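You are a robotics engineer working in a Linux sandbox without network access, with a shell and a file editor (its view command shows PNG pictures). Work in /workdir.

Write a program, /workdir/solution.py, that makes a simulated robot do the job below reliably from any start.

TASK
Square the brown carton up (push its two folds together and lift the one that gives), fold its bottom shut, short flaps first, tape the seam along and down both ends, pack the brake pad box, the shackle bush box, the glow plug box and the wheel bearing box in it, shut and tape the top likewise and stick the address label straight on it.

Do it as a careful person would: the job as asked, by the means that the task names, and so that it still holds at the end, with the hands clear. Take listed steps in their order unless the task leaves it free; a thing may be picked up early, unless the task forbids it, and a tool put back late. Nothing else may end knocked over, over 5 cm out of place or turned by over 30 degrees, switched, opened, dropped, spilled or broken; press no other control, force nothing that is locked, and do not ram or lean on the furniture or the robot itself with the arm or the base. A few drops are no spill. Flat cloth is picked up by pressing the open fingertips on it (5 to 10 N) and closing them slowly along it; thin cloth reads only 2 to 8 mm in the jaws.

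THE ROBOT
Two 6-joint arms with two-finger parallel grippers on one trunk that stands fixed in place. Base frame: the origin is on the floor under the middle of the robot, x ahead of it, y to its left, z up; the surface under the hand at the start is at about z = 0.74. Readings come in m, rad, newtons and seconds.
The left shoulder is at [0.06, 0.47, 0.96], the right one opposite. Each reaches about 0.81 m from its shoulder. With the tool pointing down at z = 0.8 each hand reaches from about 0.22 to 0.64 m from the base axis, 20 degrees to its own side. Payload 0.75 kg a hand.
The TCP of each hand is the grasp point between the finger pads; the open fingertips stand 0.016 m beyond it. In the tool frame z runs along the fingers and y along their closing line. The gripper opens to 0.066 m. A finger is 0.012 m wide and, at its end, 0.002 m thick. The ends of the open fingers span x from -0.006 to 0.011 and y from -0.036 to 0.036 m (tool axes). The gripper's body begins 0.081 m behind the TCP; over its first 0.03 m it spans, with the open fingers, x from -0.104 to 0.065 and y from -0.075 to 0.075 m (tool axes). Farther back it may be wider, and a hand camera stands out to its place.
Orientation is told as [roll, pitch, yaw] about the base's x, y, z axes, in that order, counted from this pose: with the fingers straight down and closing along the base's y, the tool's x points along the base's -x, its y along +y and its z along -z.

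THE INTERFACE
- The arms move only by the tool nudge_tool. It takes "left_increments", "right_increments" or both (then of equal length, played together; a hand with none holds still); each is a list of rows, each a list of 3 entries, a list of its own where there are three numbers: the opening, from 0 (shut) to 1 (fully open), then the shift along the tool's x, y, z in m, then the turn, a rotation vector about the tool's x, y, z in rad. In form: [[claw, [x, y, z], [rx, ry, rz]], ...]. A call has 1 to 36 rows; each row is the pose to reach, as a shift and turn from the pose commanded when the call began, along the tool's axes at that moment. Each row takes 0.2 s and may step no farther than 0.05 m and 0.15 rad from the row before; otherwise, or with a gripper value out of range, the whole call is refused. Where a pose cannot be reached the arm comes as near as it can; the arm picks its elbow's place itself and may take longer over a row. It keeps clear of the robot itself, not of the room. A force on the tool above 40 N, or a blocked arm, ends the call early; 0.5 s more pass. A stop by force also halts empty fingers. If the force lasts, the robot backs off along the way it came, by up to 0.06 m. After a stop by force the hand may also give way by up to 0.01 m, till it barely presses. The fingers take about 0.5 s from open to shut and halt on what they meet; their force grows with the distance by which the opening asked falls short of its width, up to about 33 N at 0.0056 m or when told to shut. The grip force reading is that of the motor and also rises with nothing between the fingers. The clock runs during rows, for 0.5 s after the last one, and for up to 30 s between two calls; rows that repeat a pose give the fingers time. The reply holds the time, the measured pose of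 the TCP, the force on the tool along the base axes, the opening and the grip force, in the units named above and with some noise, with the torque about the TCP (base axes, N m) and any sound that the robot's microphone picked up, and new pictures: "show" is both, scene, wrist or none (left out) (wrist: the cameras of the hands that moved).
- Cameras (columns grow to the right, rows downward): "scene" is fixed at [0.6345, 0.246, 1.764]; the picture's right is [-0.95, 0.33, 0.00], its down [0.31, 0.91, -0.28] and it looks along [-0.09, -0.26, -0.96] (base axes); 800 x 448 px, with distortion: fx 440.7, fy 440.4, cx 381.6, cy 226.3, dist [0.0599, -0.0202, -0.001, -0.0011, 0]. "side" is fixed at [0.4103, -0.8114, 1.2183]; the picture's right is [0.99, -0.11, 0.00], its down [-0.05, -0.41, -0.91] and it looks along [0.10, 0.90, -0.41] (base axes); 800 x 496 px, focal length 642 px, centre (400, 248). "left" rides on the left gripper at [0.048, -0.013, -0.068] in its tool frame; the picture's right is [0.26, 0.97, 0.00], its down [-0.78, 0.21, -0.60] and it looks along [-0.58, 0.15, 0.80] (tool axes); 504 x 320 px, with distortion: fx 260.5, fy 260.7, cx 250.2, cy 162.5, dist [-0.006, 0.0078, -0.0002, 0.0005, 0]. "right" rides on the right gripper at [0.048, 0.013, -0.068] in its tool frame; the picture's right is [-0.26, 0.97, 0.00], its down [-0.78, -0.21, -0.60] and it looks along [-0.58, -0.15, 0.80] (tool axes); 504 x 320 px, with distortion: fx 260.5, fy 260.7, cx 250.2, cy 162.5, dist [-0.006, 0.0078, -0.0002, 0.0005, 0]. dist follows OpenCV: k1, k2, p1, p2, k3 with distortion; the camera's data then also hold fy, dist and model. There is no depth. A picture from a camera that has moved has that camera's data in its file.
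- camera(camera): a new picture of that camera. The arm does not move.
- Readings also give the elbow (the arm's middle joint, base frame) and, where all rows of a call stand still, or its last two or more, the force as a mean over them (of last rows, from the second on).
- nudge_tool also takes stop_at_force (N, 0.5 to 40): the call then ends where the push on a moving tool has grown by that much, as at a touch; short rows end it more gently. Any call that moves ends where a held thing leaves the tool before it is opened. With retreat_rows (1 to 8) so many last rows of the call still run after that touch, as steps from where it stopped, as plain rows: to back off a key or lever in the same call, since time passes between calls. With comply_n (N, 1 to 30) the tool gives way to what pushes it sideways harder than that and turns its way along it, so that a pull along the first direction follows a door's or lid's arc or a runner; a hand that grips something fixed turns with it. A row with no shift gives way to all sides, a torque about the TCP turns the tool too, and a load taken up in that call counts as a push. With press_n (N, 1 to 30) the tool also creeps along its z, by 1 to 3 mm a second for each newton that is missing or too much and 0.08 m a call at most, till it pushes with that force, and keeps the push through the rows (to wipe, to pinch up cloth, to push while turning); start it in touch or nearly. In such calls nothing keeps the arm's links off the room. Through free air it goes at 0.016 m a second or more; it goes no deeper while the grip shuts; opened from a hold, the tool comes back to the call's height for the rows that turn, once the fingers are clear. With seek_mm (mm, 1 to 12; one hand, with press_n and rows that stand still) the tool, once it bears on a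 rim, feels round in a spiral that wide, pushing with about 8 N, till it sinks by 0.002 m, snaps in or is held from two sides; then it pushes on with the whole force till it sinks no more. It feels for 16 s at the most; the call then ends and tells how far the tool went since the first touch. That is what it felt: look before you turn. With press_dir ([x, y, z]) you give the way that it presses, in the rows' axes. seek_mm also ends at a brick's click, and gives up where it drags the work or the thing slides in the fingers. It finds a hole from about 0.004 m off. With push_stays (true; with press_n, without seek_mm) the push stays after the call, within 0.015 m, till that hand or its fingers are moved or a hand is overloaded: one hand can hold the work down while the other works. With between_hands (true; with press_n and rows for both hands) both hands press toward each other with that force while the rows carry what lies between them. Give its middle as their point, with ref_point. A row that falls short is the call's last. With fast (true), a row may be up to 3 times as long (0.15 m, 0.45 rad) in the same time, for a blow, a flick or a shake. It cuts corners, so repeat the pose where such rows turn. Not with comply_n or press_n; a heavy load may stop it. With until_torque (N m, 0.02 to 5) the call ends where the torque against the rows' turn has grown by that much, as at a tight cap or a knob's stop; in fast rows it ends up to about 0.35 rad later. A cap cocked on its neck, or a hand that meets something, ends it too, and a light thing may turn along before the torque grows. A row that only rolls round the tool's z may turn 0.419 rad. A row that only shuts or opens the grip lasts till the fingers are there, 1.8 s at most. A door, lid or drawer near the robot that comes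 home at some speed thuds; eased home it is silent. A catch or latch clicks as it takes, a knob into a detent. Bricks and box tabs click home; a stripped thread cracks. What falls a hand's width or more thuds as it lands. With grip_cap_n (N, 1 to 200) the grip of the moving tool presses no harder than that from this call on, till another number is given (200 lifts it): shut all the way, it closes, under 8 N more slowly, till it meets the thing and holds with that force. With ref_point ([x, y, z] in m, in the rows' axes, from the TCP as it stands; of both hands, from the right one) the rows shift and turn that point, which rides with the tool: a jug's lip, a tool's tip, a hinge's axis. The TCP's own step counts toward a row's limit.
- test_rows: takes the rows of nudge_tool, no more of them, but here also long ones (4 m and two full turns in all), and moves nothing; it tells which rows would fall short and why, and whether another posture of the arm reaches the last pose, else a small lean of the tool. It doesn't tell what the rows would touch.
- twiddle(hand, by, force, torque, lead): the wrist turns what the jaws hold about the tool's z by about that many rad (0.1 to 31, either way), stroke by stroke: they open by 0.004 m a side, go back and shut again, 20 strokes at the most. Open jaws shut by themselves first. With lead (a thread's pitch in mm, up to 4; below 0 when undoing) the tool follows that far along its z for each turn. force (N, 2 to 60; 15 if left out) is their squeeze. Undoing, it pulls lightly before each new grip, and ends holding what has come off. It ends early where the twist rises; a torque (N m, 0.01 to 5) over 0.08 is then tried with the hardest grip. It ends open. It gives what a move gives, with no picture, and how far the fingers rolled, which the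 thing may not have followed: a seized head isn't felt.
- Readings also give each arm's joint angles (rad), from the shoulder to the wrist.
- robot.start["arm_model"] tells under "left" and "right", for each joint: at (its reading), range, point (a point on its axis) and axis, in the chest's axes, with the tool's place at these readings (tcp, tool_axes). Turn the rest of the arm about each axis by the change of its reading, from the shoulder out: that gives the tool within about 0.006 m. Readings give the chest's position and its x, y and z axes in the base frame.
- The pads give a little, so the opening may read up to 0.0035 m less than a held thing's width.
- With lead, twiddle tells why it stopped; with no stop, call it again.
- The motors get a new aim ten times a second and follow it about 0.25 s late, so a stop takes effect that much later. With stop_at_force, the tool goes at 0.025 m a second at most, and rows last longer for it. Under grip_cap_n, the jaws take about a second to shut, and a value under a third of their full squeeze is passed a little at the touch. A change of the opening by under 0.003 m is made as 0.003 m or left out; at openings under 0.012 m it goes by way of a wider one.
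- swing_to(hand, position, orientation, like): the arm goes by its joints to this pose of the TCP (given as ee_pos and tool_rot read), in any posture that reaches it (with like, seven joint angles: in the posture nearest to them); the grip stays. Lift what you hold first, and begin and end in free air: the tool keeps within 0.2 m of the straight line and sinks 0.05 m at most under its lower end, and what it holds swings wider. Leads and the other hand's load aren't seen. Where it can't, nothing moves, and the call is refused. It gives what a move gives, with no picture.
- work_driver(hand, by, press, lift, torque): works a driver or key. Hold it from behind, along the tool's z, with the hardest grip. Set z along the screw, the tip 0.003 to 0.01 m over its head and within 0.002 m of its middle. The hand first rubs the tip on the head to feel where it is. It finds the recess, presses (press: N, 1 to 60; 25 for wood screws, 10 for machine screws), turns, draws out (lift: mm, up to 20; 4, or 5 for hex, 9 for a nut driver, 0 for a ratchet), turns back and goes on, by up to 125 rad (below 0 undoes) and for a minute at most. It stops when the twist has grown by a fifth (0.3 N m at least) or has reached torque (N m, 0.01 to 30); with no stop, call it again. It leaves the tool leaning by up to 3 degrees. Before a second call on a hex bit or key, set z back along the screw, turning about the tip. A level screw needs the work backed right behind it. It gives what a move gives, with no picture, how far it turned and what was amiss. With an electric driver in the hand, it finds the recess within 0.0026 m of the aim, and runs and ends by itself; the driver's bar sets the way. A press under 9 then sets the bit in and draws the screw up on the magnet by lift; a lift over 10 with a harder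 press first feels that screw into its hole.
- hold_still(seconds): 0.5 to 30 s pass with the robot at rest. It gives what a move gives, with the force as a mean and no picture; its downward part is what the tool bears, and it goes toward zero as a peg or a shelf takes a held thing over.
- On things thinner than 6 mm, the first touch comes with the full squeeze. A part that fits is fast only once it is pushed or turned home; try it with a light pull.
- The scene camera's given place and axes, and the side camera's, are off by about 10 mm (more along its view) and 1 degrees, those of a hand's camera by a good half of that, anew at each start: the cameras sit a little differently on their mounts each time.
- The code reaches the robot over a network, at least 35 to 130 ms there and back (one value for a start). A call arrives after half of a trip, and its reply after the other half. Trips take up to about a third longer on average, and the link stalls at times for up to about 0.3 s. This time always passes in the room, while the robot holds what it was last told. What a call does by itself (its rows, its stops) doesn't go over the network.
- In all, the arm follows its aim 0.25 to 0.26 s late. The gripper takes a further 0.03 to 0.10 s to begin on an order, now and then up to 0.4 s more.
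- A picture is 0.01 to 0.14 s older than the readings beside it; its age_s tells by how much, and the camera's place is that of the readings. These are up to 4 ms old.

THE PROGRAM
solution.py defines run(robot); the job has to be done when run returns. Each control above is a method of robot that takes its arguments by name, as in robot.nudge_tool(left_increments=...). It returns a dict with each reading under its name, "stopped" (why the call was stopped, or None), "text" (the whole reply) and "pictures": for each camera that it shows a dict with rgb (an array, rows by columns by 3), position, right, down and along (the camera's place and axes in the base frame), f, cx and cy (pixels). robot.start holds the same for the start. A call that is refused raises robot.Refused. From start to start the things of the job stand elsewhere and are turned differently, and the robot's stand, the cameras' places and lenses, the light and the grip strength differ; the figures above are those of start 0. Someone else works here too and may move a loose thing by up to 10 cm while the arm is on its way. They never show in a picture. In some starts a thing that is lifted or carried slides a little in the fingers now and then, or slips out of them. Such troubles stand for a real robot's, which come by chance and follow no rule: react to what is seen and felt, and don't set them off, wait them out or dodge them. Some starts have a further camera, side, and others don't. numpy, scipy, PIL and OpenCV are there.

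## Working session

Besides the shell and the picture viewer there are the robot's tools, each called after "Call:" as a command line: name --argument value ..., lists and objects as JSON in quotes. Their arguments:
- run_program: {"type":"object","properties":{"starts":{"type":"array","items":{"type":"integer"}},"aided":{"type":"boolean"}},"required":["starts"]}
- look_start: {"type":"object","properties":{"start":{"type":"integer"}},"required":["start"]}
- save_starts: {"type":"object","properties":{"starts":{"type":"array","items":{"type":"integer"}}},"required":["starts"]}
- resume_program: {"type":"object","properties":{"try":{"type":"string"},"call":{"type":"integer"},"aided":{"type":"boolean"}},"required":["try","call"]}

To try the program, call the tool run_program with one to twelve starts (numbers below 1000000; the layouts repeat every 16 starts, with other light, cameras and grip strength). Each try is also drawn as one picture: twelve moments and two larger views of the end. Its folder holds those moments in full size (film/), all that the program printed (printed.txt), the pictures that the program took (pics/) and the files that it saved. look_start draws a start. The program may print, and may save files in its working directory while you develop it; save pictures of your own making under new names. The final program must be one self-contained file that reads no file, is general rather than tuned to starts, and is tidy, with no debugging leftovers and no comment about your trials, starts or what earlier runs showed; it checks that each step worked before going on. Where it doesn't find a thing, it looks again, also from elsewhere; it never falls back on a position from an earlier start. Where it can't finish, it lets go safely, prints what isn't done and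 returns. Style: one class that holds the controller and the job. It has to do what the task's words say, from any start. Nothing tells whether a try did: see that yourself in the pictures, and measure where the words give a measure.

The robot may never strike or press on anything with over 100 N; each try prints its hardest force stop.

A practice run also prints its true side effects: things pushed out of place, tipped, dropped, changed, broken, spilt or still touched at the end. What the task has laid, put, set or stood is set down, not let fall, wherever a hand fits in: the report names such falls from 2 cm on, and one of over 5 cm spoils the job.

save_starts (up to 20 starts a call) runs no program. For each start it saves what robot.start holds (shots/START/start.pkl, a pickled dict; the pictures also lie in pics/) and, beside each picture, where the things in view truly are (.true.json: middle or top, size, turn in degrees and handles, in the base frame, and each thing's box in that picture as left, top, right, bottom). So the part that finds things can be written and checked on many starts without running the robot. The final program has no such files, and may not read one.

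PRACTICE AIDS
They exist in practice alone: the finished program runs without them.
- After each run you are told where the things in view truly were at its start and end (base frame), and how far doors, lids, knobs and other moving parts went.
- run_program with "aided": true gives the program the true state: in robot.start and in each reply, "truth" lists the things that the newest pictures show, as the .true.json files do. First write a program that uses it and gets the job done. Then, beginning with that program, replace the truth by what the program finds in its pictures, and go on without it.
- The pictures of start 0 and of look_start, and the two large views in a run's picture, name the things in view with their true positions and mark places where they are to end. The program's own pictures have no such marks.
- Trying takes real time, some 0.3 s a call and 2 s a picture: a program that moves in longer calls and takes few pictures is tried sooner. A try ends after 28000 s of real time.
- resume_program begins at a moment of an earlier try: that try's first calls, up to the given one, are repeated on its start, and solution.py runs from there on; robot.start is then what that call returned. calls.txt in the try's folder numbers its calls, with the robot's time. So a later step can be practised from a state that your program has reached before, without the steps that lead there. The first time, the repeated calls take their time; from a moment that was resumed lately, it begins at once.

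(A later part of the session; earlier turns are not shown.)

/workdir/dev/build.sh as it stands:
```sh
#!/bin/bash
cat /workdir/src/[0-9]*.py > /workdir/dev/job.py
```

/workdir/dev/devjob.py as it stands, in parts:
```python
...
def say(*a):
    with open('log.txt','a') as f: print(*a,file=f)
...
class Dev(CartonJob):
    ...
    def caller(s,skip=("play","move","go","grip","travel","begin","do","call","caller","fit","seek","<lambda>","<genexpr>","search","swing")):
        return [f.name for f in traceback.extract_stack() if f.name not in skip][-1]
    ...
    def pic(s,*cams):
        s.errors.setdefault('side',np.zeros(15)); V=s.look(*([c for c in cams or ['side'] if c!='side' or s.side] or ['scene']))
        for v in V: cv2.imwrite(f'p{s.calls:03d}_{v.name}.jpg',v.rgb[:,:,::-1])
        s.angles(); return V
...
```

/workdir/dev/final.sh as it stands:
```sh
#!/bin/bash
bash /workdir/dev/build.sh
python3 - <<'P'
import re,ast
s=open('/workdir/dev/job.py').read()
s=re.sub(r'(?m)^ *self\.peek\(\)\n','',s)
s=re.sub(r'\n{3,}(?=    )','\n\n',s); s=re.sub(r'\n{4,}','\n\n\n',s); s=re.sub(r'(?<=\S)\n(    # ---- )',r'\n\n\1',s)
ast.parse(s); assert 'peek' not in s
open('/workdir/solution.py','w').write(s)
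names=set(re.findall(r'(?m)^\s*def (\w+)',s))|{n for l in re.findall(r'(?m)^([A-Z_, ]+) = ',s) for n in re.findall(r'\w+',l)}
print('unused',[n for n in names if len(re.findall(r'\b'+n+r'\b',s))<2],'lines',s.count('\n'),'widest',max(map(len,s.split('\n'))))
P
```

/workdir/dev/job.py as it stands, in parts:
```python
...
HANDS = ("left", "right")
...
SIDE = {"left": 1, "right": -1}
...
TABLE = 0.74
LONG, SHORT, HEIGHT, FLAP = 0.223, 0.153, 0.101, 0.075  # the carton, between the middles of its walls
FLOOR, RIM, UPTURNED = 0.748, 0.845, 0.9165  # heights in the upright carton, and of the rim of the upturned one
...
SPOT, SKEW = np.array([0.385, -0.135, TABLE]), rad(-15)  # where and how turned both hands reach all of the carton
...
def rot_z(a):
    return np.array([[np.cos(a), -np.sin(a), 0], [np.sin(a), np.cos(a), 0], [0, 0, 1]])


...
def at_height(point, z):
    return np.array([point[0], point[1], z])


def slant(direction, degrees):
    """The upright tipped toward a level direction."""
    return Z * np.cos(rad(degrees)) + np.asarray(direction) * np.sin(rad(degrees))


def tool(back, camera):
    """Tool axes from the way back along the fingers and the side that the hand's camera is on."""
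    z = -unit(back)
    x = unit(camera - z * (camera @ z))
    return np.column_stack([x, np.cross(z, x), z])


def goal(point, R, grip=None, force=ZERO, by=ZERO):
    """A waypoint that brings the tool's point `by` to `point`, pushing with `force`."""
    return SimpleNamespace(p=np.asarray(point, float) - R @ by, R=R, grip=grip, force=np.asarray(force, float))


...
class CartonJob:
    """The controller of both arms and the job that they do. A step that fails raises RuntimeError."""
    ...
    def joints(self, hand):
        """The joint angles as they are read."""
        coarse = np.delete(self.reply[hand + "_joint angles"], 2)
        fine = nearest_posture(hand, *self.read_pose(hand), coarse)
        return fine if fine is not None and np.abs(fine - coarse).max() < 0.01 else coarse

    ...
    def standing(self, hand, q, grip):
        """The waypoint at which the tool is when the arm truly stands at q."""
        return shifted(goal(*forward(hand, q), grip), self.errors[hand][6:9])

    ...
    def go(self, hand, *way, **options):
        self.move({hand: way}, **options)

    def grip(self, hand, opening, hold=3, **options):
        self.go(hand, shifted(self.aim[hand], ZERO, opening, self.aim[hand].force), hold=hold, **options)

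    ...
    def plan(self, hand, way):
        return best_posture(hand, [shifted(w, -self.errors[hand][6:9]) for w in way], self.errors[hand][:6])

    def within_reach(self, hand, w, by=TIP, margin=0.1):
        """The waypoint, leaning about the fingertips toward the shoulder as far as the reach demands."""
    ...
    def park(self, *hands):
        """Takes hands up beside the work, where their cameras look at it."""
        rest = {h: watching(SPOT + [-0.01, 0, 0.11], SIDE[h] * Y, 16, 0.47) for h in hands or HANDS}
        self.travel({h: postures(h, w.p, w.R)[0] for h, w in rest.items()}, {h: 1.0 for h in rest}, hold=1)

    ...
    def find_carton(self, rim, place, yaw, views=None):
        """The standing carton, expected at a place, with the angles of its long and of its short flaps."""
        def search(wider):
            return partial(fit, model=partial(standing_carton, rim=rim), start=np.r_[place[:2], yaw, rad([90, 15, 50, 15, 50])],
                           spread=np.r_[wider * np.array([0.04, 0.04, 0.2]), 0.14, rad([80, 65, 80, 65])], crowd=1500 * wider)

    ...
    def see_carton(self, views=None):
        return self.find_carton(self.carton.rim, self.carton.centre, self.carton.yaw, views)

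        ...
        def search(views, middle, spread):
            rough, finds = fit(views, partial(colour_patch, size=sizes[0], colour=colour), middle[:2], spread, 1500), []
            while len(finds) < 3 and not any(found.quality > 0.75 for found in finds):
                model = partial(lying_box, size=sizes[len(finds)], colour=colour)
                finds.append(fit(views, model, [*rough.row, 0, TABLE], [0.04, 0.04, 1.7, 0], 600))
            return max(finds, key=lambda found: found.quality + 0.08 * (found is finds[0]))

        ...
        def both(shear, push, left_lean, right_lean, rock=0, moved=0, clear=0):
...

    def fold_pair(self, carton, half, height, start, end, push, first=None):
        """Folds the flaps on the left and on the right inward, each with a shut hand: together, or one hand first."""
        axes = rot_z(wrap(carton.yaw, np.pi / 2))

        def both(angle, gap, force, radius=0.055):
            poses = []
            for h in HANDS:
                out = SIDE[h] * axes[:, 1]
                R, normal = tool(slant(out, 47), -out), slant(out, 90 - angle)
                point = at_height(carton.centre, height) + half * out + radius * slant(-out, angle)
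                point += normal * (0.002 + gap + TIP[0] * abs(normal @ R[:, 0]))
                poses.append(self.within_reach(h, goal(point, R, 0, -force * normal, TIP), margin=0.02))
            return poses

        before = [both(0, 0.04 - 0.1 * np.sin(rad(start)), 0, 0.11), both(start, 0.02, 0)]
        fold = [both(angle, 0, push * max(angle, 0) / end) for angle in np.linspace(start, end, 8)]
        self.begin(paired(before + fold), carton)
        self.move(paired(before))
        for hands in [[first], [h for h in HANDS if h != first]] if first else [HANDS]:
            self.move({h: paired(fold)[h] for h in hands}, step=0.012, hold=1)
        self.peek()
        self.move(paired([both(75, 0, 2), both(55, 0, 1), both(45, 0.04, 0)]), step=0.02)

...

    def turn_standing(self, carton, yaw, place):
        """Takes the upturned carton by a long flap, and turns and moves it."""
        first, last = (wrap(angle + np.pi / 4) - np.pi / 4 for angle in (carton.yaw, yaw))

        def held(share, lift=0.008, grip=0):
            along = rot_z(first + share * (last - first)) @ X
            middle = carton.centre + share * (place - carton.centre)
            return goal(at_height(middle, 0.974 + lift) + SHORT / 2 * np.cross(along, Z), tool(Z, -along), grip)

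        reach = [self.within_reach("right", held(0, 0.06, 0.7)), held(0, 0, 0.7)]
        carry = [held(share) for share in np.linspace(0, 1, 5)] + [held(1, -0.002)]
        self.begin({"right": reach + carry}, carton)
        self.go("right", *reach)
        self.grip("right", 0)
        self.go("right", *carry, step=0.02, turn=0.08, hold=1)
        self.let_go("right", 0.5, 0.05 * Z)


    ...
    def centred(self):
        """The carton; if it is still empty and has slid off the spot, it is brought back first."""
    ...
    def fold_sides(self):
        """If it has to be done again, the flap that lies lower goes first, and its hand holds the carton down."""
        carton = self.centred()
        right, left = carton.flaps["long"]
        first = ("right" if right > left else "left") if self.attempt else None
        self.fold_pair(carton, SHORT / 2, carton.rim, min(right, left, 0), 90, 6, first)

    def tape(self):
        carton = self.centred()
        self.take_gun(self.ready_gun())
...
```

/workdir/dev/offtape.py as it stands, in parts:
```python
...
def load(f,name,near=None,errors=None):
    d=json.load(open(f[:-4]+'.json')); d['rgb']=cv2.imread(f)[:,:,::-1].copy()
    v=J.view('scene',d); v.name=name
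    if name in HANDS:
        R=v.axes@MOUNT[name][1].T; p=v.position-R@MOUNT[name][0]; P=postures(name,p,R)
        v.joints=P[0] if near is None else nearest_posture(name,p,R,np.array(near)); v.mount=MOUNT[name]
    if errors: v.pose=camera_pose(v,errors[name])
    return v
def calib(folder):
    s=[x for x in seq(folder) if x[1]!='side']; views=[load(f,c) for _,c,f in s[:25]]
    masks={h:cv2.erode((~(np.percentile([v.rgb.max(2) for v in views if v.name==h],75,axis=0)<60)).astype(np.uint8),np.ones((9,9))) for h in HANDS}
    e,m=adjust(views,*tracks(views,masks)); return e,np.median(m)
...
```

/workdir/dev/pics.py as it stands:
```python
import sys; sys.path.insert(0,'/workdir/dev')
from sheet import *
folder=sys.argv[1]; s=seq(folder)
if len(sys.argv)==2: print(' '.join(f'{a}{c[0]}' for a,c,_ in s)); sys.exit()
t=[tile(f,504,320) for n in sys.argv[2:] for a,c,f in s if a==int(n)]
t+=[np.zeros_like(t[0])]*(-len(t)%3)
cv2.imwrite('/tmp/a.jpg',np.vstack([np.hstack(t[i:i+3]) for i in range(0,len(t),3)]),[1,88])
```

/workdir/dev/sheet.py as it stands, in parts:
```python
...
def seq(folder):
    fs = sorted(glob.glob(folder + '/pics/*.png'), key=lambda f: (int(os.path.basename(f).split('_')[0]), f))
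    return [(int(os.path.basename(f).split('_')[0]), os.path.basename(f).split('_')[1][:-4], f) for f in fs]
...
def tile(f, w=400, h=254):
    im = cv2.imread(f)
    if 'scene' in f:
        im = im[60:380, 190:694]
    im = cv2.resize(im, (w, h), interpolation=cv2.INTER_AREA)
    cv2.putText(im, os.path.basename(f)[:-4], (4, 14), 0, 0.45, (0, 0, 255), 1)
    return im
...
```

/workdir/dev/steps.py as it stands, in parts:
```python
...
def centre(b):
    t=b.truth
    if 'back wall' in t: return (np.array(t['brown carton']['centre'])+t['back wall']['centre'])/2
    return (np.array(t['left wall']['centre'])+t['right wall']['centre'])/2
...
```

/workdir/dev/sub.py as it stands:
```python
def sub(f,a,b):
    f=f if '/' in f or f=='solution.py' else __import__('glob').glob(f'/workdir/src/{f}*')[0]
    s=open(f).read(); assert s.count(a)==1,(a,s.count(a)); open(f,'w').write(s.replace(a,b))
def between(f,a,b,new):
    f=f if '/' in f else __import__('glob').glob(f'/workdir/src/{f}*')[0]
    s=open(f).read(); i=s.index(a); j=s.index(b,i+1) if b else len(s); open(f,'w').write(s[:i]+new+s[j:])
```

View /tmp/a.jpg

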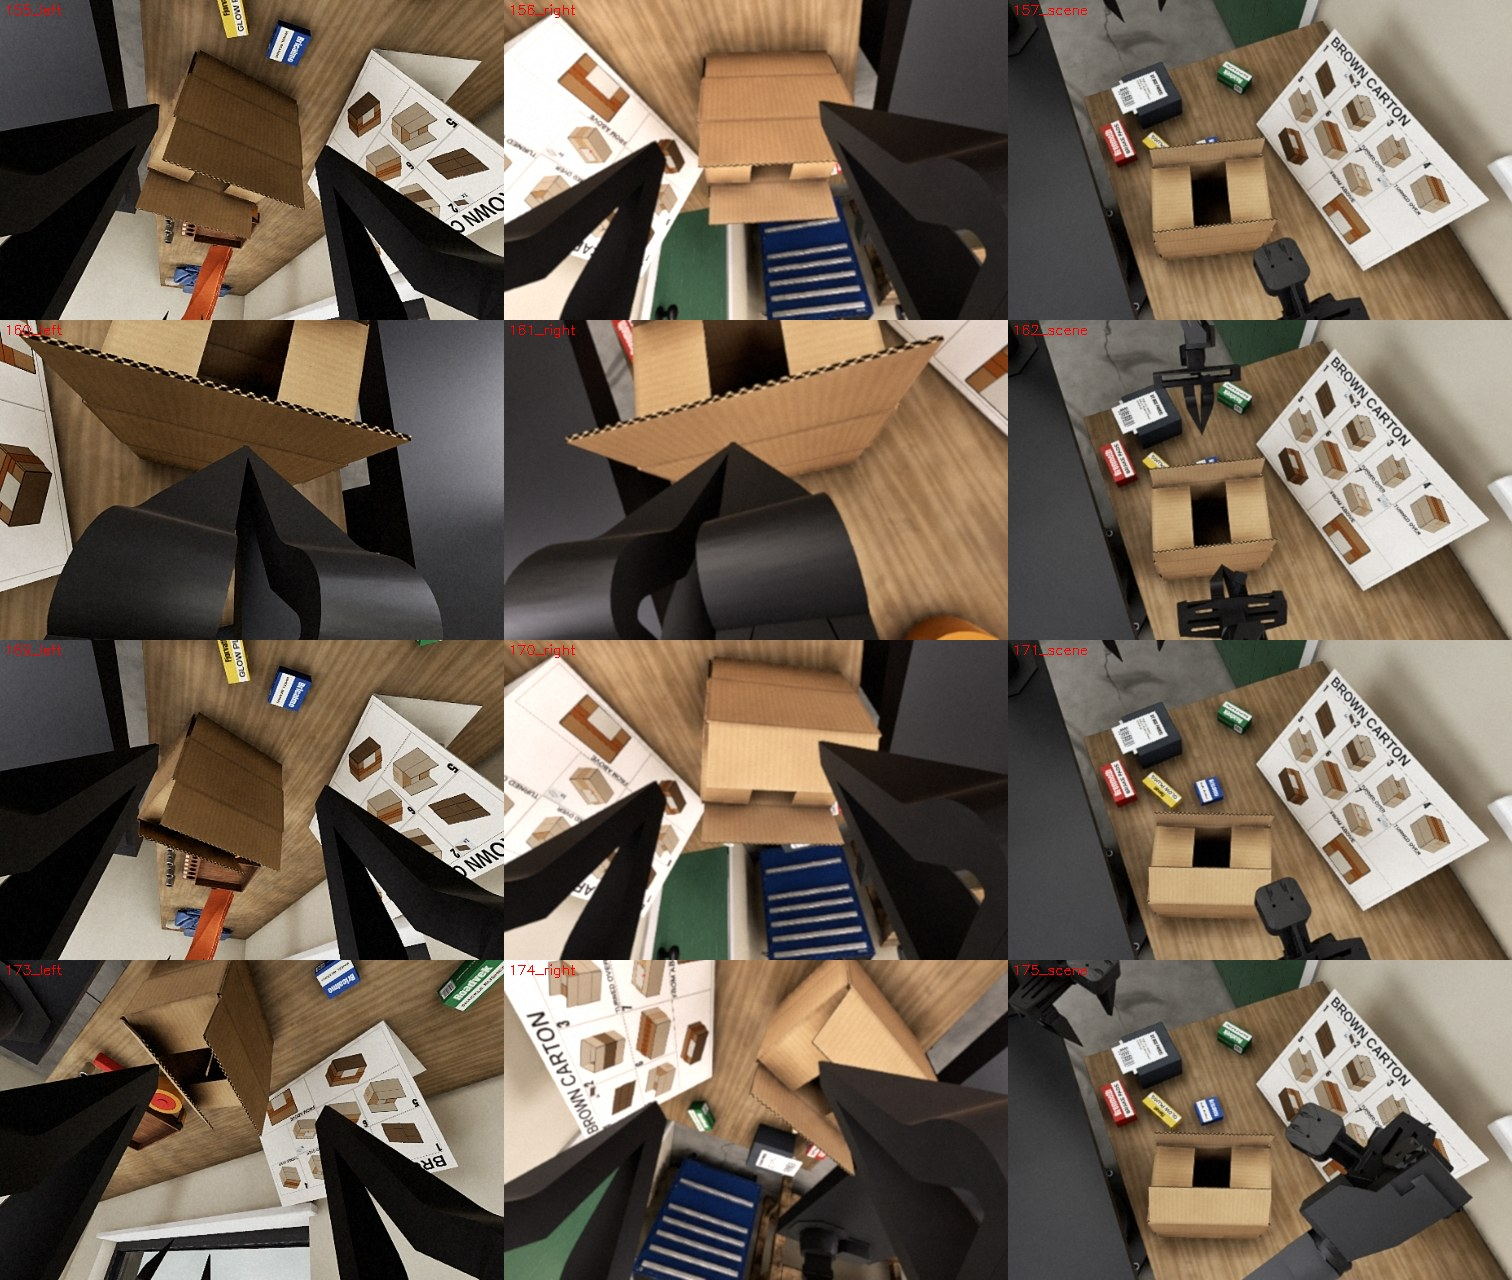

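```bash
cd /workdir; grep -n "def standing_carton" -A26 src/*.py | cut -c1-190; sed -n 150,205p runs/153_start12011/calls.txt | tr '\n' ';'; cat dev/sol_draw.py; python3 dev/pics.py runs/153_start12011 190 191 192 195 196 197 205 206 207
```

```text
src/30_vision.py:159:def standing_carton(rows, rim):
src/30_vision.py-160-    """Rows: x, y, yaw, the angle between the walls, and how far the right, far, left and near flaps are folded in."""
src/30_vision.py-161-    walls = sleeve(np.c_[rows[:, :2], np.full(len(rows), TABLE)], LONG * heading(rows[:, 2]),
src/30_vision.py-162-                   SHORT * heading(rows[:, 2] + rows[:, 3]), (rim - TABLE) * Z)
src/30_vision.py-163-    corner, side, up = np.moveaxis(walls, 2, 0)
src/30_vision.py-164-    along, angles = side / np.linalg.norm(side, axis=2, keepdims=True), rows[:, 4:, None]
src/30_vision.py-165-    hinge = corner + up + 0.003 * along - np.outer([0, 0.005, 0, 0.005], Z)
src/30_vision.py-166-    flaps = np.stack([hinge, side - 0.006 * along, FLAP * (Z * np.cos(angles) + np.cross(Z, along) * np.sin(angles))], 2)
src/30_vision.py-167-    return np.hstack([walls, flaps]), {}
src/30_vision.py-168-
src/30_vision.py-169-
src/30_vision.py-170-def colour_patch(rows, size, colour):
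src/30_vision.py-171-    """Rows: x and y of a box, whichever way it is turned."""
src/30_vision.py-172-    centre = np.c_[rows, np.full(len(rows), TABLE + 0.7 * size[2])][:, None]
src/30_vision.py-173-    return None, {colour: centre + disc(ZERO, (0.01, 0.022), [0], 8), "no " + colour: centre + disc(ZERO, [0.08], [0])}
src/30_vision.py-174-
src/30_vision.py-175-
src/30_vision.py-176-def lying_box(rows, size, colour):
src/30_vision.py-177-    """Rows: x, y, yaw and the height of the box's underside."""
src/30_vision.py-178-    along = heading(rows[:, 2])
src/30_vision.py-179-    end = np.c_[rows[:, :2], rows[:, 3] + size[2] / 2] - size[0] / 2 * along
src/30_vision.py-180-    points = placed(rows, grid((-0.45, 0.45, 7), (-0.43, 0.43, 5), (0.1, 0.92, 3)) * size, 0) + rows[:, None, 3:] * Z
src/30_vision.py-181-    return sleeve(end, size[1] * np.cross(Z, along), size[2] * Z, size[0] * along), {colour: points, colour + " white": points}
src/30_vision.py-182-
src/30_vision.py-183-
src/30_vision.py-184-def box_found(found):
src/30_vision.py-185-    """The block that a fit of lying_box stands for."""
150 299.1 s camera;151 299.2 s camera;152 302.0 s nudge_tool;153 303.5 s camera;154 303.6 s camera;155 303.9 s camera;156 310.0 s nudge_tool;157 311.6 s nudge_tool;158 311.7 s camera;159 311.8 s camera;160 311.9 s camera;161 314.4 s nudge_tool;162 317.2 s nudge_tool;163 319.0 s nudge_tool;164 324.3 s nudge_tool;165 326.1 s nudge_tool;166 326.2 s camera;167 326.4 s camera;168 326.6 s camera;169 333.6 s nudge_tool;170 335.0 s nudge_tool;171 335.1 s camera;172 335.2 s camera;173 335.3 s camera;174 337.2 s nudge_tool;175 340.6 s nudge_tool;176 344.1 s nudge_tool;177 345.9 s nudge_tool;178 351.7 s nudge_tool;179 353.5 s nudge_tool;180 353.6 s camera;181 353.7 s camera;182 353.8 s camera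;183 357.4 s nudge_tool;184 357.5 s camera;185 357.6 s camera;186 357.7 s camera;187 360.6 s nudge_tool;188 361.6 s camera;189 361.8 s camera;190 361.9 s camera;191 368.2 s nudge_tool;192 369.6 s nudge_tool;193 369.8 s camera;194 369.9 s camera;195 370.0 s camera;196 372.6 s nudge_tool;197 375.5 s nudge_tool;198 377.1 s nudge_tool;199 382.6 s nudge_tool;200 384.4 s nudge_tool;201 384.5 s camera;202 384.6 s camera;203 384.8 s camera;204 391.5 s nudge_tool;205 392.9 s nudge_tool;import sys; sys.path.insert(0,'/workdir/dev')
from devjob import *
class D(Dev):
    def peek(s):
        if s.caller(('caller','peek','do')) in s.peeking:
            s.pic('scene'); s.pic('left'); s.show_boxes()
def run(robot):
    j=D(robot); j.peeking=('draw_box',)
    try:
        j.errors=pickle.load(open('/workdir/dev/e173.pkl','rb'))
        for h in HANDS: j.posture[h]=j.joints(h)+j.errors[h][:6]; j.aim[h]=j.standing(h,j.posture[h],1.0); j.adrift.add(h)
        j.park(); j.edge=0.256
        j.spot=np.array([0.385,-0.135,TABLE]); j.gun_rest=j.find_gun(); j.park(); j.label=j.find_label()
        j.find_carton(RIM,np.array([0.375,-0.239,TABLE]),0)
        j.boxes={'glow plug box':j.find_box('glow plug box'),'wheel bearing box':block([0.476,0.106,0.751],rot_z(0.6),BOXES['wheel bearing box'])}
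        names=[t for t,_,_ in j.steps()]; i=names.index('pack the glow plug box'); j.all(i,i+1)
    except Exception as e: say('CRASHED',traceback.format_exc())
```

View /tmp/a.jpg

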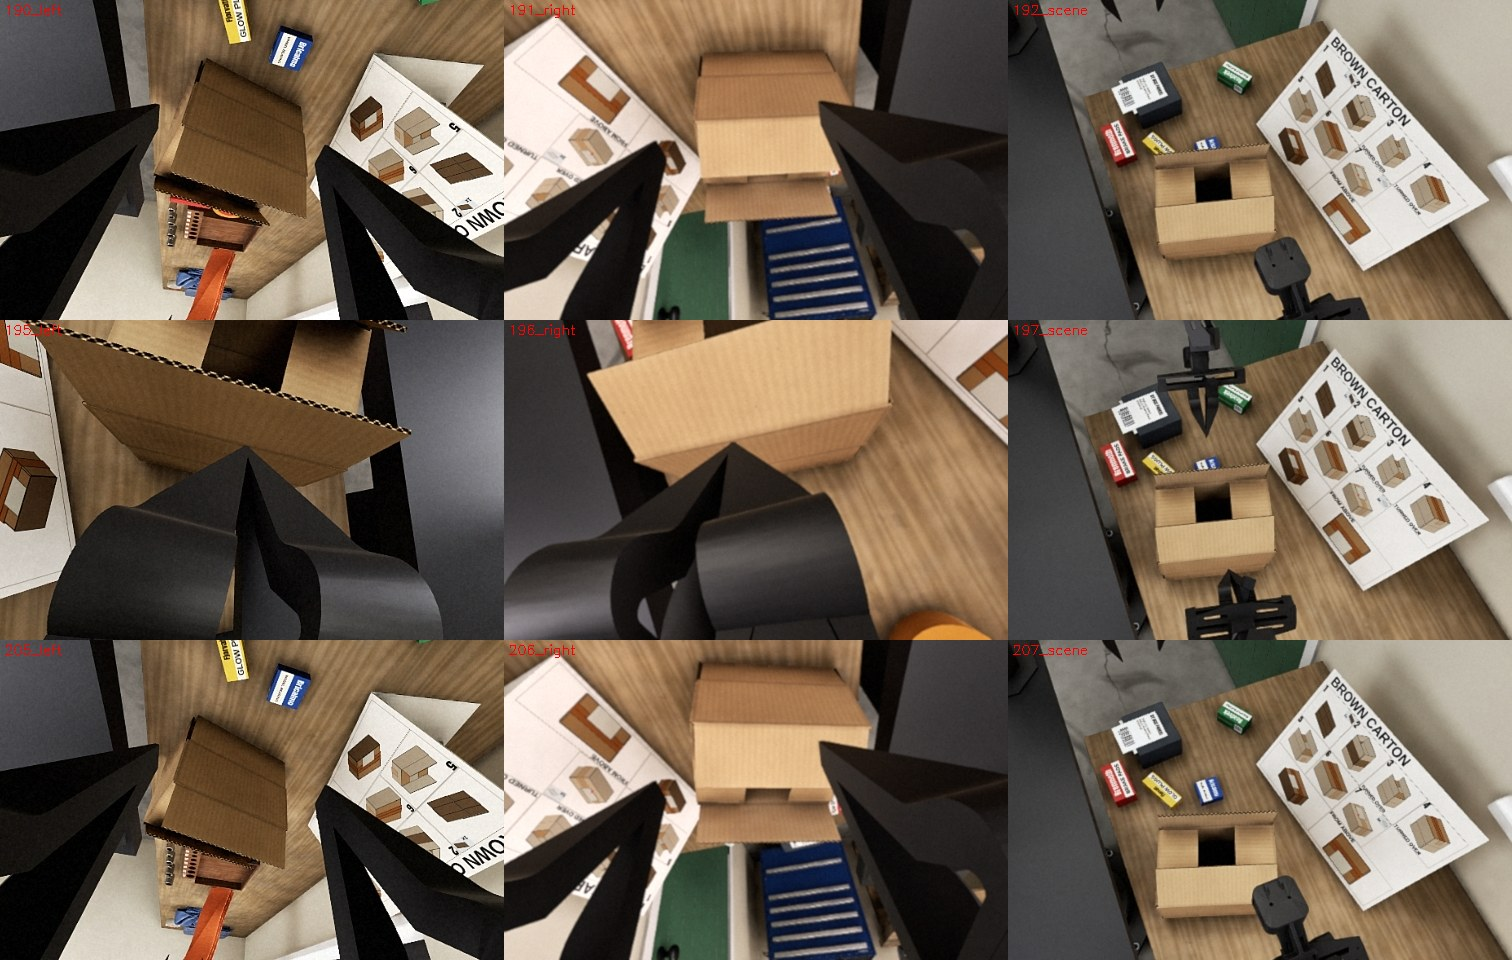

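```bash
cd /workdir; python3 - <<'P'
import sys; sys.path.insert(0,'dev')
from sub import *
sub('62','''    def turn_standing(self, carton, yaw, place):''','''    def bend_in(self, carton, side):
        """Grips a long flap that a push does not move with the right hand, and turns it in about its hinge."""
        along = rot_z(carton.yaw) @ X
        out = SIDE[side] * np.cross(Z, along)

        def held(angle, radius, grip):
            up = slant(-out, angle)
            return goal(at_height(carton.centre, carton.rim) + SHORT / 2 * out + radius * up, tool(up, -along), grip)

        reach = [self.within_reach("right", held(5, 0.115, 0.5)), held(5, 0.052, 0.5)]
        bend = [held(angle, 0.052, 0) for angle in (5, 18, 30, 42)]
        leave = [held(28, 0.052, 0.3), self.within_reach("right", held(22, 0.12, 0.4))]
        self.begin({"right": reach + bend + leave}, carton)
        self.go("right", *reach, step=0.015)
        self.grip("right", 0)
        self.go("right", *bend, step=0.01, turn=0.05, hold=1)
        self.peek()
        self.grip("right", 0.3)
        self.go("right", *leave, step=0.015)
        self.park("right")

    def turn_standing(self, carton, yaw, place):''')
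sub('90','''        first = ("right" if right > left else "left") if self.attempt else None
''','''        first = ("right" if right > left else "left") if self.attempt else None
        if self.attempt > 1 and carton.rim == UPTURNED and -10 < min(right, left) < 15:
            self.bend_in(carton, "left" if right > left else "right")
            carton = self.centred()
''')
P
bash dev/final.sh; cp solution.py dev/final_v154.py; grep -n "def calib" -A12 dev/offtape.py | head -20
cat > dev/mkerr.py <<'P'
import sys,pickle; sys.path.insert(0,'/workdir/dev')
sys.argv=sys.argv[:1]
import re
src=open('/workdir/dev/offtape.py').read()
ns={}
m=re.search(r'(?ms)^def calib.*?(?=^\S)',src+'\n#')
exec(src[:m.end()],ns)
r=ns['calib']('runs/153_start12011')
e=r if isinstance(r,dict) else r[0]
print(type(r),{k:v[:6].round(3) for k,v in e.items()})
pickle.dump(e,open('/workdir/dev/e12011.pkl','wb'))
P
timeout 60 python3 dev/mkerr.py
cat > solution.py <<'P'
import sys; sys.path.insert(0,'/workdir/dev')
from devjob import *
class D(Dev):
    def peek(s):
        if s.caller(('caller','peek','do')) in s.peeking:
            s.pic('scene'); s.pic('left')
def run(robot):
    j=D(robot); j.peeking=('bend_in',)
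    try:
        j.errors=pickle.load(open('/workdir/dev/e12011.pkl','rb'))
        for h in HANDS: j.posture[h]=j.joints(h)+j.errors[h][:6]; j.aim[h]=j.standing(h,j.posture[h],1.0); j.adrift.add(h)
        j.park(); j.edge=0.206
        c=j.find_carton(UPTURNED,np.array([0.385,-0.155,TABLE]),SKEW); j.spot=c.centre.copy(); say(c.centre,c.yaw,c.flaps)
        j.attempt=2; j.fold_sides(); j.park(); c=j.see_carton(); say(c.centre,c.yaw,c.flaps)
    except Exception as e: say('CRASHED',traceback.format_exc())
P
python3 - <<'P'
import sys,pickle; sys.path.insert(0,'/workdir/dev')
from job import *
NS=SimpleNamespace
J=CartonJob(NS(start=pickle.load(open('/workdir/shots/0/start.pkl','rb'))))
class Stop(Exception): pass
def begin(ways,thing=None,hold=0): raise Stop(str([round(J.plan(h,w)[1],2) for h,w in ways.items()]))
J.begin=begin
for c in ((0.385,-0.155),(0.385,-0.135),(0.395,-0.129)):
  for side in HANDS:
    try: J.bend_in(NS(centre=np.array([*c,TABLE]),yaw=SKEW,rim=UPTURNED),side)
    except Stop as e: print(c,side,e)
P
```

```text
unused ['__init__'] lines 1940 widest 149
15:def calib(folder):
16-    s=[x for x in seq(folder) if x[1]!='side']; views=[load(f,c) for _,c,f in s[:25]]
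17-    masks={h:cv2.erode((~(np.percentile([v.rgb.max(2) for v in views if v.name==h],75,axis=0)<60)).astype(np.uint8),np.ones((9,9))) for h in HANDS}
18-    e,m=adjust(views,*tracks(views,masks)); return e,np.median(m)
19-if __name__=='__main__':
20-    for folder in sys.argv[1:]:
21-        e,m=calib(folder); out=[]; s=seq(folder)
22-        for grp in groups(folder)[0]:
23-            V=[load(f,c,None,e) for _,c,f in grp[:6]]
24-            F=[fit(V[:3],partial(standing_carton,rim=r),np.r_[0.39,-0.135,SKEW,rad([90,15,50,15,50])],np.r_[0.04,0.04,0.2,0.14,rad([80,65,80,65])],1500) for r in (RIM,UPTURNED)]
25-            k=int(np.argmax([tape_contrast(V[:3],at_height(f.row,r)+np.outer(np.linspace(-0.08,0.08,5),rot_z(f.row[2])@X),Z,rot_z(f.row[2])@Y).mean()+f.quality*(1 if i else 1)-abs(np.degrees(f.row[4::2])-90).max()/30 for i,(f,r) in enumerate(zip(F,(RIM,UPTURNED)))]))
26-            out.append(dict(pic=grp[0][0],views=V,row=F[k].row,rim=(RIM,UPTURNED)[k],q=F[k].quality))
27-            print(folder,'%.2f'%m,grp[0][0],out[-1]['rim'],F[k].row[:2].round(3),np.degrees(F[k].row[2:]).round(),'%.2f'%F[k].quality,flush=True)
<class 'tuple'> {'left': array([-0.001,  0.001, -0.   ,  0.003, -0.021, -0.029]), 'right': array([-0.018, -0.008,  0.005,  0.056,  0.017,  0.016]), 'scene': array([0., 0., 0., 0., 0., 0.])}
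(0.385, -0.155) left [np.float64(0.31)]
(0.385, -0.155) right [np.float64(0.14)]
(0.385, -0.135) left [np.float64(0.31)]
(0.385, -0.135) right [np.float64(0.07)]
(0.395, -0.129) left [np.float64(0.3)]
(0.395, -0.129) right [np.float64(0.03)]
```

Call:
resume_program --try "153_start12011" --call 183

```text
start 12011: the program ran to its end; ended at 439 s after 47 calls; force stops 0; side effects: none; picture: runs/154_start12011/film.png
truly, at the start (base frame, m): brown carton middle [0.42, -0.2, 0.742], turned -121.0 degrees; brake pad box middle [0.254, 0.094, 0.759], turned 94.0 degrees; brown carton inside top [0.382, -0.177, 0.818], turned -121.0 degrees; shackle bush box middle [0.588, 0.168, 0.76], turned 123.0 degrees; glow plug box middle [0.345, 0.042, 0.752], turned 115.0 degrees; wheel bearing box middle [0.454, -0.004, 0.751], turned -84.0 degrees; address label middle [0.34, 0.179, 0.815], turned -85.0 degrees; label feeder middle [0.366, 0.182, 0.777], turned -85.0 degrees; brown carton left bottom flap middle [0.365, -0.126, 0.748], turned to 0.0 degrees (shut 90.0, open 0.0); brown carton front bottom flap middle [0.344, -0.155, 0.742], turned to 0.0 degrees (shut 90.0, open 0.0); brown carton back bottom flap middle [0.268, -0.284, 0.751], turned to 0.0 degrees (shut 90.0, open 0.0); brown carton left wall middle [0.438, -0.169, 0.748], turned to 2.0 degrees (shut 90.0, open 0.0); brown carton back wall middle [0.344, -0.329, 0.751], turned to 178.0 degrees (shut 90.0, open 0.0); brown carton right bottom flap middle [0.253, -0.316, 0.744], turned to -0.0 degrees (shut 90.0, open 0.0); brown carton right wall middle [0.326, -0.359, 0.744], turned to 2.0 degrees (shut 90.0, open 0.0); brown carton left top flap middle [0.511, -0.213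, 0.748], turned to 0.0 degrees (shut 90.0, open 0.0)
truly, at the end (base frame, m): brown carton middle [0.347, -0.338, 0.866], turned -14.0 degrees; brake pad box middle [0.254, 0.094, 0.759], turned 94.0 degrees; brown carton inside top [0.366, -0.264, 0.911], turned -14.0 degrees; shackle bush box middle [0.588, 0.168, 0.76], turned 123.0 degrees; glow plug box middle [0.345, 0.042, 0.752], turned 115.0 degrees; wheel bearing box middle [0.451, 0.001, 0.751], turned -92.0 degrees; address label middle [0.34, 0.179, 0.815], turned -85.0 degrees; brown carton front bottom flap middle [0.355, -0.309, 0.94], turned to 52.5 degrees (shut 90.0, open 0.0); brown carton right bottom flap middle [0.441, -0.282, 0.914], turned to 89.0 degrees (shut 90.0, open 0.0); brown carton back bottom flap middle [0.389, -0.201, 0.954], turned to 15.1 degrees (shut 90.0, open 0.0); brown carton left bottom flap middle [0.298, -0.248, 0.914], turned to 89.3 degrees (shut 90.0, open 0.0); brown carton right wall middle [0.478, -0.293, 0.866], turned to 87.4 degrees (shut 90.0, open 0.0); brown carton left wall middle [0.261, -0.237, 0.866], turned to 87.4 degrees (shut 90.0, open 0.0); brown carton back wall middle [0.392, -0.191, 0.866], turned to 92.6 degrees (shut 90.0, open 0.0); label feeder middle [0.366, 0.182, 0.777], turned -85.0 degrees; brown carton front top flap middle [0.348, -0.334, 0.778], turned to 6.4 degrees (shut 90.0, open 0.0)
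truly, parts that move: brown carton left bottom flap turns from 90 (shut) to 0 (open) degrees: 0 at the start, 0 to 161.1 on the way, 89.3 at the end; brown carton front bottom flap turns from 90 (shut) to 0 (open) degrees: 0 at the start, 0 to 90.3 on the way, 52.5 at the end; brown carton back bottom flap turns from 90 (shut) to 0 (open) degrees: 0 at the start, -2 to 36.2 on the way, 15.1 at the end; brown carton left wall turns from 90 (shut) to 0 (open) degrees: 2 at the start, 2 to 135 on the way, 87.4 at the end; brown carton back wall turns from 90 (shut) to 0 (open) degrees: 178 at the start, 45 to 178 on the way, 92.6 at the end; brown carton right bottom flap turns from 90 (shut) to 0 (open) degrees: -0 at the start, -0 to 161.7 on the way, 89 at the end; brown carton right wall turns from 90 (shut) to 0 (open) degrees: 2 at the start, 2 to 135 on the way, 87.4 at the end; brown carton left top flap turns from 90 (shut) to 0 (open) degrees: 0 at the start, 0 to 0 on the way, -0 at the end
```

```bash
cd /workdir; cp solution.py dev/sol_bend.py; cp dev/final_v153.py solution.py; ls -d runs/154*; python3 dev/pics.py $(ls -d runs/154* | head -1)
```

```text
runs/154_start12011
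219l 220r 221s 223r 224s 228s 229l 233l 234r 235s 238l 239r 240s 246l 247r 248s 251l 252r 253s 260l 261r 262s
```

```bash
cd /workdir; python3 - <<'P'
import sys; sys.path.insert(0,'dev')
from sub import *
sub('62','def fold_pair(self, carton, half, height, start, end, push, first=None):','def fold_pair(self, carton, half, height, start, end, push, first=None, radii=(0.055, 0.055)):')
sub('62','''both(start, 0.02, 0)]
        fold = [both(angle, 0, push * max(angle, 0) / end) for angle in np.linspace(start, end, 8)]
''','''both(start, 0.02, 0, radii[0])]
        fold = [both(angle, 0, push * max(angle, 0) / end, radius) for angle, radius in np.linspace((start, radii[0]), (end, radii[1]), 8)]
''')
sub('62','''(5, 18, 30, 42)]
        leave = [held(28, 0.052, 0.3), self.within_reach("right", held(22, 0.12, 0.4))]''','''(5, 18, 30, 42, 56)]
        leave = [held(36, 0.052, 0.3), self.within_reach("right", held(28, 0.12, 0.4))]''')
sub('90','''            carton = self.centred()
        self.fold_pair(carton, SHORT / 2, carton.rim, min(right, left, 0), 90, 6, first)
''','''            self.fold_pair(self.centred(), SHORT / 2, UPTURNED, 15, 90, 10, first, (0.068, 0.03))  # rubbing down holds the carton
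        else:
            self.fold_pair(carton, SHORT / 2, carton.rim, min(right, left, 0), 90, 6, first)
''')
P
bash dev/final.sh; cp solution.py dev/final_v155.py; sed "s/j.peeking=('bend_in',)/j.peeking=('fold_pair',)/" dev/sol_bend.py > solution.py
```

```text
unused ['__init__'] lines 1941 widest 149
```

Call:
resume_program --try "153_start12011" --call 183

```text
start 12011: the program ran to its end; ended at 439 s after 47 calls; force stops 0; side effects: none; picture: runs/155_start12011/film.png
truly, at the start (base frame, m): brown carton middle [0.42, -0.2, 0.742], turned -121.0 degrees; brake pad box middle [0.254, 0.094, 0.759], turned 94.0 degrees; brown carton inside top [0.382, -0.177, 0.818], turned -121.0 degrees; shackle bush box middle [0.588, 0.168, 0.76], turned 123.0 degrees; glow plug box middle [0.345, 0.042, 0.752], turned 115.0 degrees; wheel bearing box middle [0.454, -0.004, 0.751], turned -84.0 degrees; address label middle [0.34, 0.179, 0.815], turned -85.0 degrees; label feeder middle [0.366, 0.182, 0.777], turned -85.0 degrees; brown carton left bottom flap middle [0.365, -0.126, 0.748], turned to 0.0 degrees (shut 90.0, open 0.0); brown carton front bottom flap middle [0.344, -0.155, 0.742], turned to 0.0 degrees (shut 90.0, open 0.0); brown carton back bottom flap middle [0.268, -0.284, 0.751], turned to 0.0 degrees (shut 90.0, open 0.0); brown carton left wall middle [0.438, -0.169, 0.748], turned to 2.0 degrees (shut 90.0, open 0.0); brown carton back wall middle [0.344, -0.329, 0.751], turned to 178.0 degrees (shut 90.0, open 0.0); brown carton right bottom flap middle [0.253, -0.316, 0.744], turned to -0.0 degrees (shut 90.0, open 0.0); brown carton right wall middle [0.326, -0.359, 0.744], turned to 2.0 degrees (shut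 90.0, open 0.0); brown carton left top flap middle [0.511, -0.213, 0.748], turned to 0.0 degrees (shut 90.0, open 0.0)
truly, at the end (base frame, m): brown carton middle [0.362, -0.283, 0.866], turned -15.0 degrees; brake pad box middle [0.254, 0.094, 0.759], turned 94.0 degrees; brown carton inside top [0.382, -0.208, 0.911], turned -15.0 degrees; shackle bush box middle [0.588, 0.168, 0.76], turned 123.0 degrees; glow plug box middle [0.345, 0.042, 0.752], turned 115.0 degrees; wheel bearing box middle [0.451, 0.001, 0.751], turned -92.0 degrees; address label middle [0.34, 0.179, 0.815], turned -85.0 degrees; brown carton front bottom flap middle [0.37, -0.253, 0.94], turned to 52.8 degrees (shut 90.0, open 0.0); brown carton right bottom flap middle [0.456, -0.226, 0.914], turned to 89.0 degrees (shut 90.0, open 0.0); brown carton back bottom flap middle [0.4, -0.162, 0.944], turned to 46.2 degrees (shut 90.0, open 0.0); brown carton left bottom flap middle [0.313, -0.192, 0.914], turned to 88.7 degrees (shut 90.0, open 0.0); brown carton right wall middle [0.493, -0.237, 0.866], turned to 87.6 degrees (shut 90.0, open 0.0); label feeder middle [0.366, 0.182, 0.777], turned -85.0 degrees; brown carton left wall middle [0.276, -0.181, 0.866], turned to 87.6 degrees (shut 90.0, open 0.0); brown carton front top flap middle [0.362, -0.285, 0.778], turned to -3.1 degrees (shut 90.0, open 0.0); brown carton back wall middle [0.407, -0.136, 0.866], turned to 92.4 degrees (shut 90.0, open 0.0)
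truly, parts that move: brown carton left bottom flap turns from 90 (shut) to 0 (open) degrees: 0 at the start, 0 to 90 on the way, 88.7 at the end; brown carton front bottom flap turns from 90 (shut) to 0 (open) degrees: 0 at the start, 0 to 90.3 on the way, 52.8 at the end; brown carton back bottom flap turns from 90 (shut) to 0 (open) degrees: 0 at the start, 0 to 90.3 on the way, 46.2 at the end; brown carton left wall turns from 90 (shut) to 0 (open) degrees: 2 at the start, 2 to 88 on the way, 87.6 at the end; brown carton back wall turns from 90 (shut) to 0 (open) degrees: 178 at the start, 92 to 178 on the way, 92.4 at the end; brown carton right bottom flap turns from 90 (shut) to 0 (open) degrees: -0 at the start, -0 to 90 on the way, 89 at the end; brown carton right wall turns from 90 (shut) to 0 (open) degrees: 2 at the start, 2 to 88 on the way, 87.6 at the end; brown carton left top flap turns from 90 (shut) to 0 (open) degrees: 0 at the start, 0 to 0 on the way, -0 at the end
```

```bash
cd /workdir; cp dev/final_v153.py solution.py; D=$(ls -d runs/155* | head -1); tail -5 $D/printed.txt; python3 dev/pics.py $D
```

```text
219l 220r 221s 223r 224s 231l 232r 233s 236l 237r 238s 244l 245r 246s 249l 250r 251s 255s 256l 260l 261r 262s
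```

```bash
cd /workdir; cp dev/final_v155.py solution.py; diff dev/final_v153.py solution.py; cat > /tmp/same.py <<'P'
import importlib.util,pickle,numpy as np
from types import SimpleNamespace as NS
out=[]
for f in ('/workdir/dev/final_v153.py','/workdir/solution.py'):
    sp=importlib.util.spec_from_file_location('m',f); m=importlib.util.module_from_spec(sp); sp.loader.exec_module(m)
    J=m.CartonJob(NS(start=pickle.load(open('/workdir/shots/0/start.pkl','rb')))); log=[]
    rec=lambda ways,*a,**k: log.extend(np.r_[w.p,w.R.ravel(),w.force,w.grip] for way in ways.values() for w in way)
    J.begin=J.move=rec
    for rim in (m.UPTURNED,m.RIM):
        for J.attempt in (0,1):
            J.centred=lambda: NS(centre=m.SPOT,yaw=m.SKEW,rim=rim,flaps={'long':np.array([3.,-4.])}); J.fold_sides()
    J.fold_pair(NS(centre=m.SPOT,yaw=np.pi/2),m.LONG/2,m.UPTURNED-0.0045,0,100,4)
    out.append(np.array(log))
print(out[0].shape,out[1].shape,np.abs(out[0]-out[1]).max())
P
PYTHONDONTWRITEBYTECODE=1 timeout 40 python3 /tmp/same.py; grep -nE "open\(|pickle|peek|/workdir|import " solution.py
python3 - <<'P'
import sys; sys.path.insert(0,'/workdir/dev')
from sheet import *
t=[]
for n in (12008,12009,12010,12012,12013,12014,12015,12016):
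    s=seq(f'runs/153_start{n}')
    for cam in ('scene','left'):
        t.append(tile([f for a,c,f in s if c==cam][-1],440,280))
cv2.imwrite('/tmp/a.jpg',np.vstack([np.hstack(t[i:i+4]) for i in range(0,len(t),4)]),[1,88])
P
```

```text
1188c1188
<     def fold_pair(self, carton, half, height, start, end, push, first=None):
---
>     def fold_pair(self, carton, half, height, start, end, push, first=None, radii=(0.055, 0.055)):
1202,1203c1202,1203
<         before = [both(0, 0.04 - 0.1 * np.sin(rad(start)), 0, 0.11), both(start, 0.02, 0)]
<         fold = [both(angle, 0, push * max(angle, 0) / end) for angle in np.linspace(start, end, 8)]
---
>         before = [both(0, 0.04 - 0.1 * np.sin(rad(start)), 0, 0.11), both(start, 0.02, 0, radii[0])]
>         fold = [both(angle, 0, push * max(angle, 0) / end, radius) for angle, radius in np.linspace((start, radii[0]), (end, radii[1]), 8)]
1223a1224,1243
>     def bend_in(self, carton, side):
>         """Grips a long flap that a push does not move with the right hand, and turns it in about its hinge."""
>         along = rot_z(carton.yaw) @ X
>         out = SIDE[side] * np.cross(Z, along)
> 
>         def held(angle, radius, grip):
>             up = slant(-out, angle)
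>             return goal(at_height(carton.centre, carton.rim) + SHORT / 2 * out + radius * up, tool(up, -along), grip)
> 
>         reach = [self.within_reach("right", held(5, 0.115, 0.5)), held(5, 0.052, 0.5)]
>         bend = [held(angle, 0.052, 0) for angle in (5, 18, 30, 42, 56)]
>         leave = [held(36, 0.052, 0.3), self.within_reach("right", held(28, 0.12, 0.4))]
>         self.begin({"right": reach + bend + leave}, carton)
>         self.go("right", *reach, step=0.015)
>         self.grip("right", 0)
>         self.go("right", *bend, step=0.01, turn=0.05, hold=1)
>         self.grip("right", 0.3)
>         self.go("right", *leave, step=0.015)
>         self.park("right")
> 
1805c1825,1829
<         self.fold_pair(carton, SHORT / 2, carton.rim, min(right, left, 0), 90, 6, first)
---
>         if self.attempt > 1 and carton.rim == UPTURNED and -10 < min(right, left) < 15:
>             self.bend_in(carton, "left" if right > left else "right")
>             self.fold_pair(self.centred(), SHORT / 2, UPTURNED, 15, 90, 10, first, (0.068, 0.03))  # rubbing down holds the carton
>         else:
>             self.fold_pair(carton, SHORT / 2, carton.rim, min(right, left, 0), 90, 6, first)
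(230, 16) (230, 16) 7.771561172376096e-16
2:from contextlib import suppress
3:from functools import partial
4:from itertools import islice, product
5:from types import SimpleNamespace
7:import cv2
8:import numpy as np
9:from scipy.sparse import coo_matrix
10:from scipy.sparse.csgraph import connected_components
11:from scipy.spatial.transform import Rotation
```

View /tmp/a.jpg

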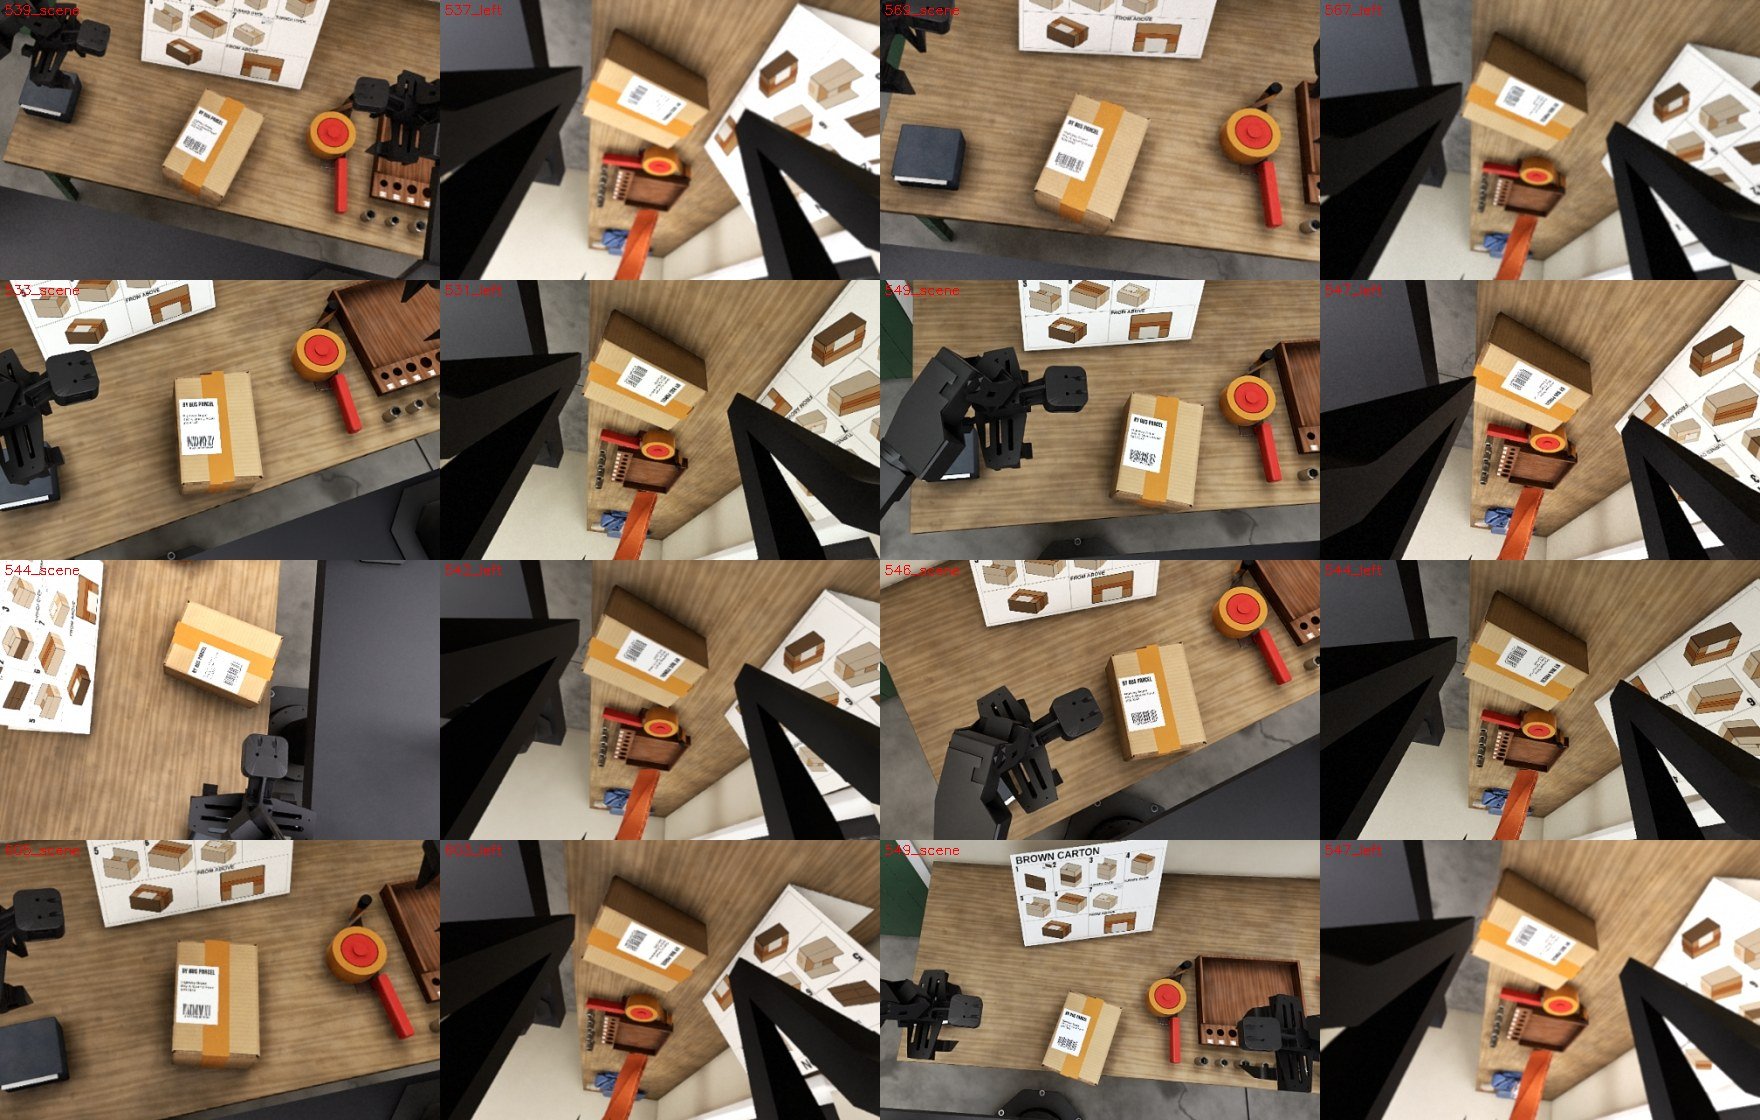

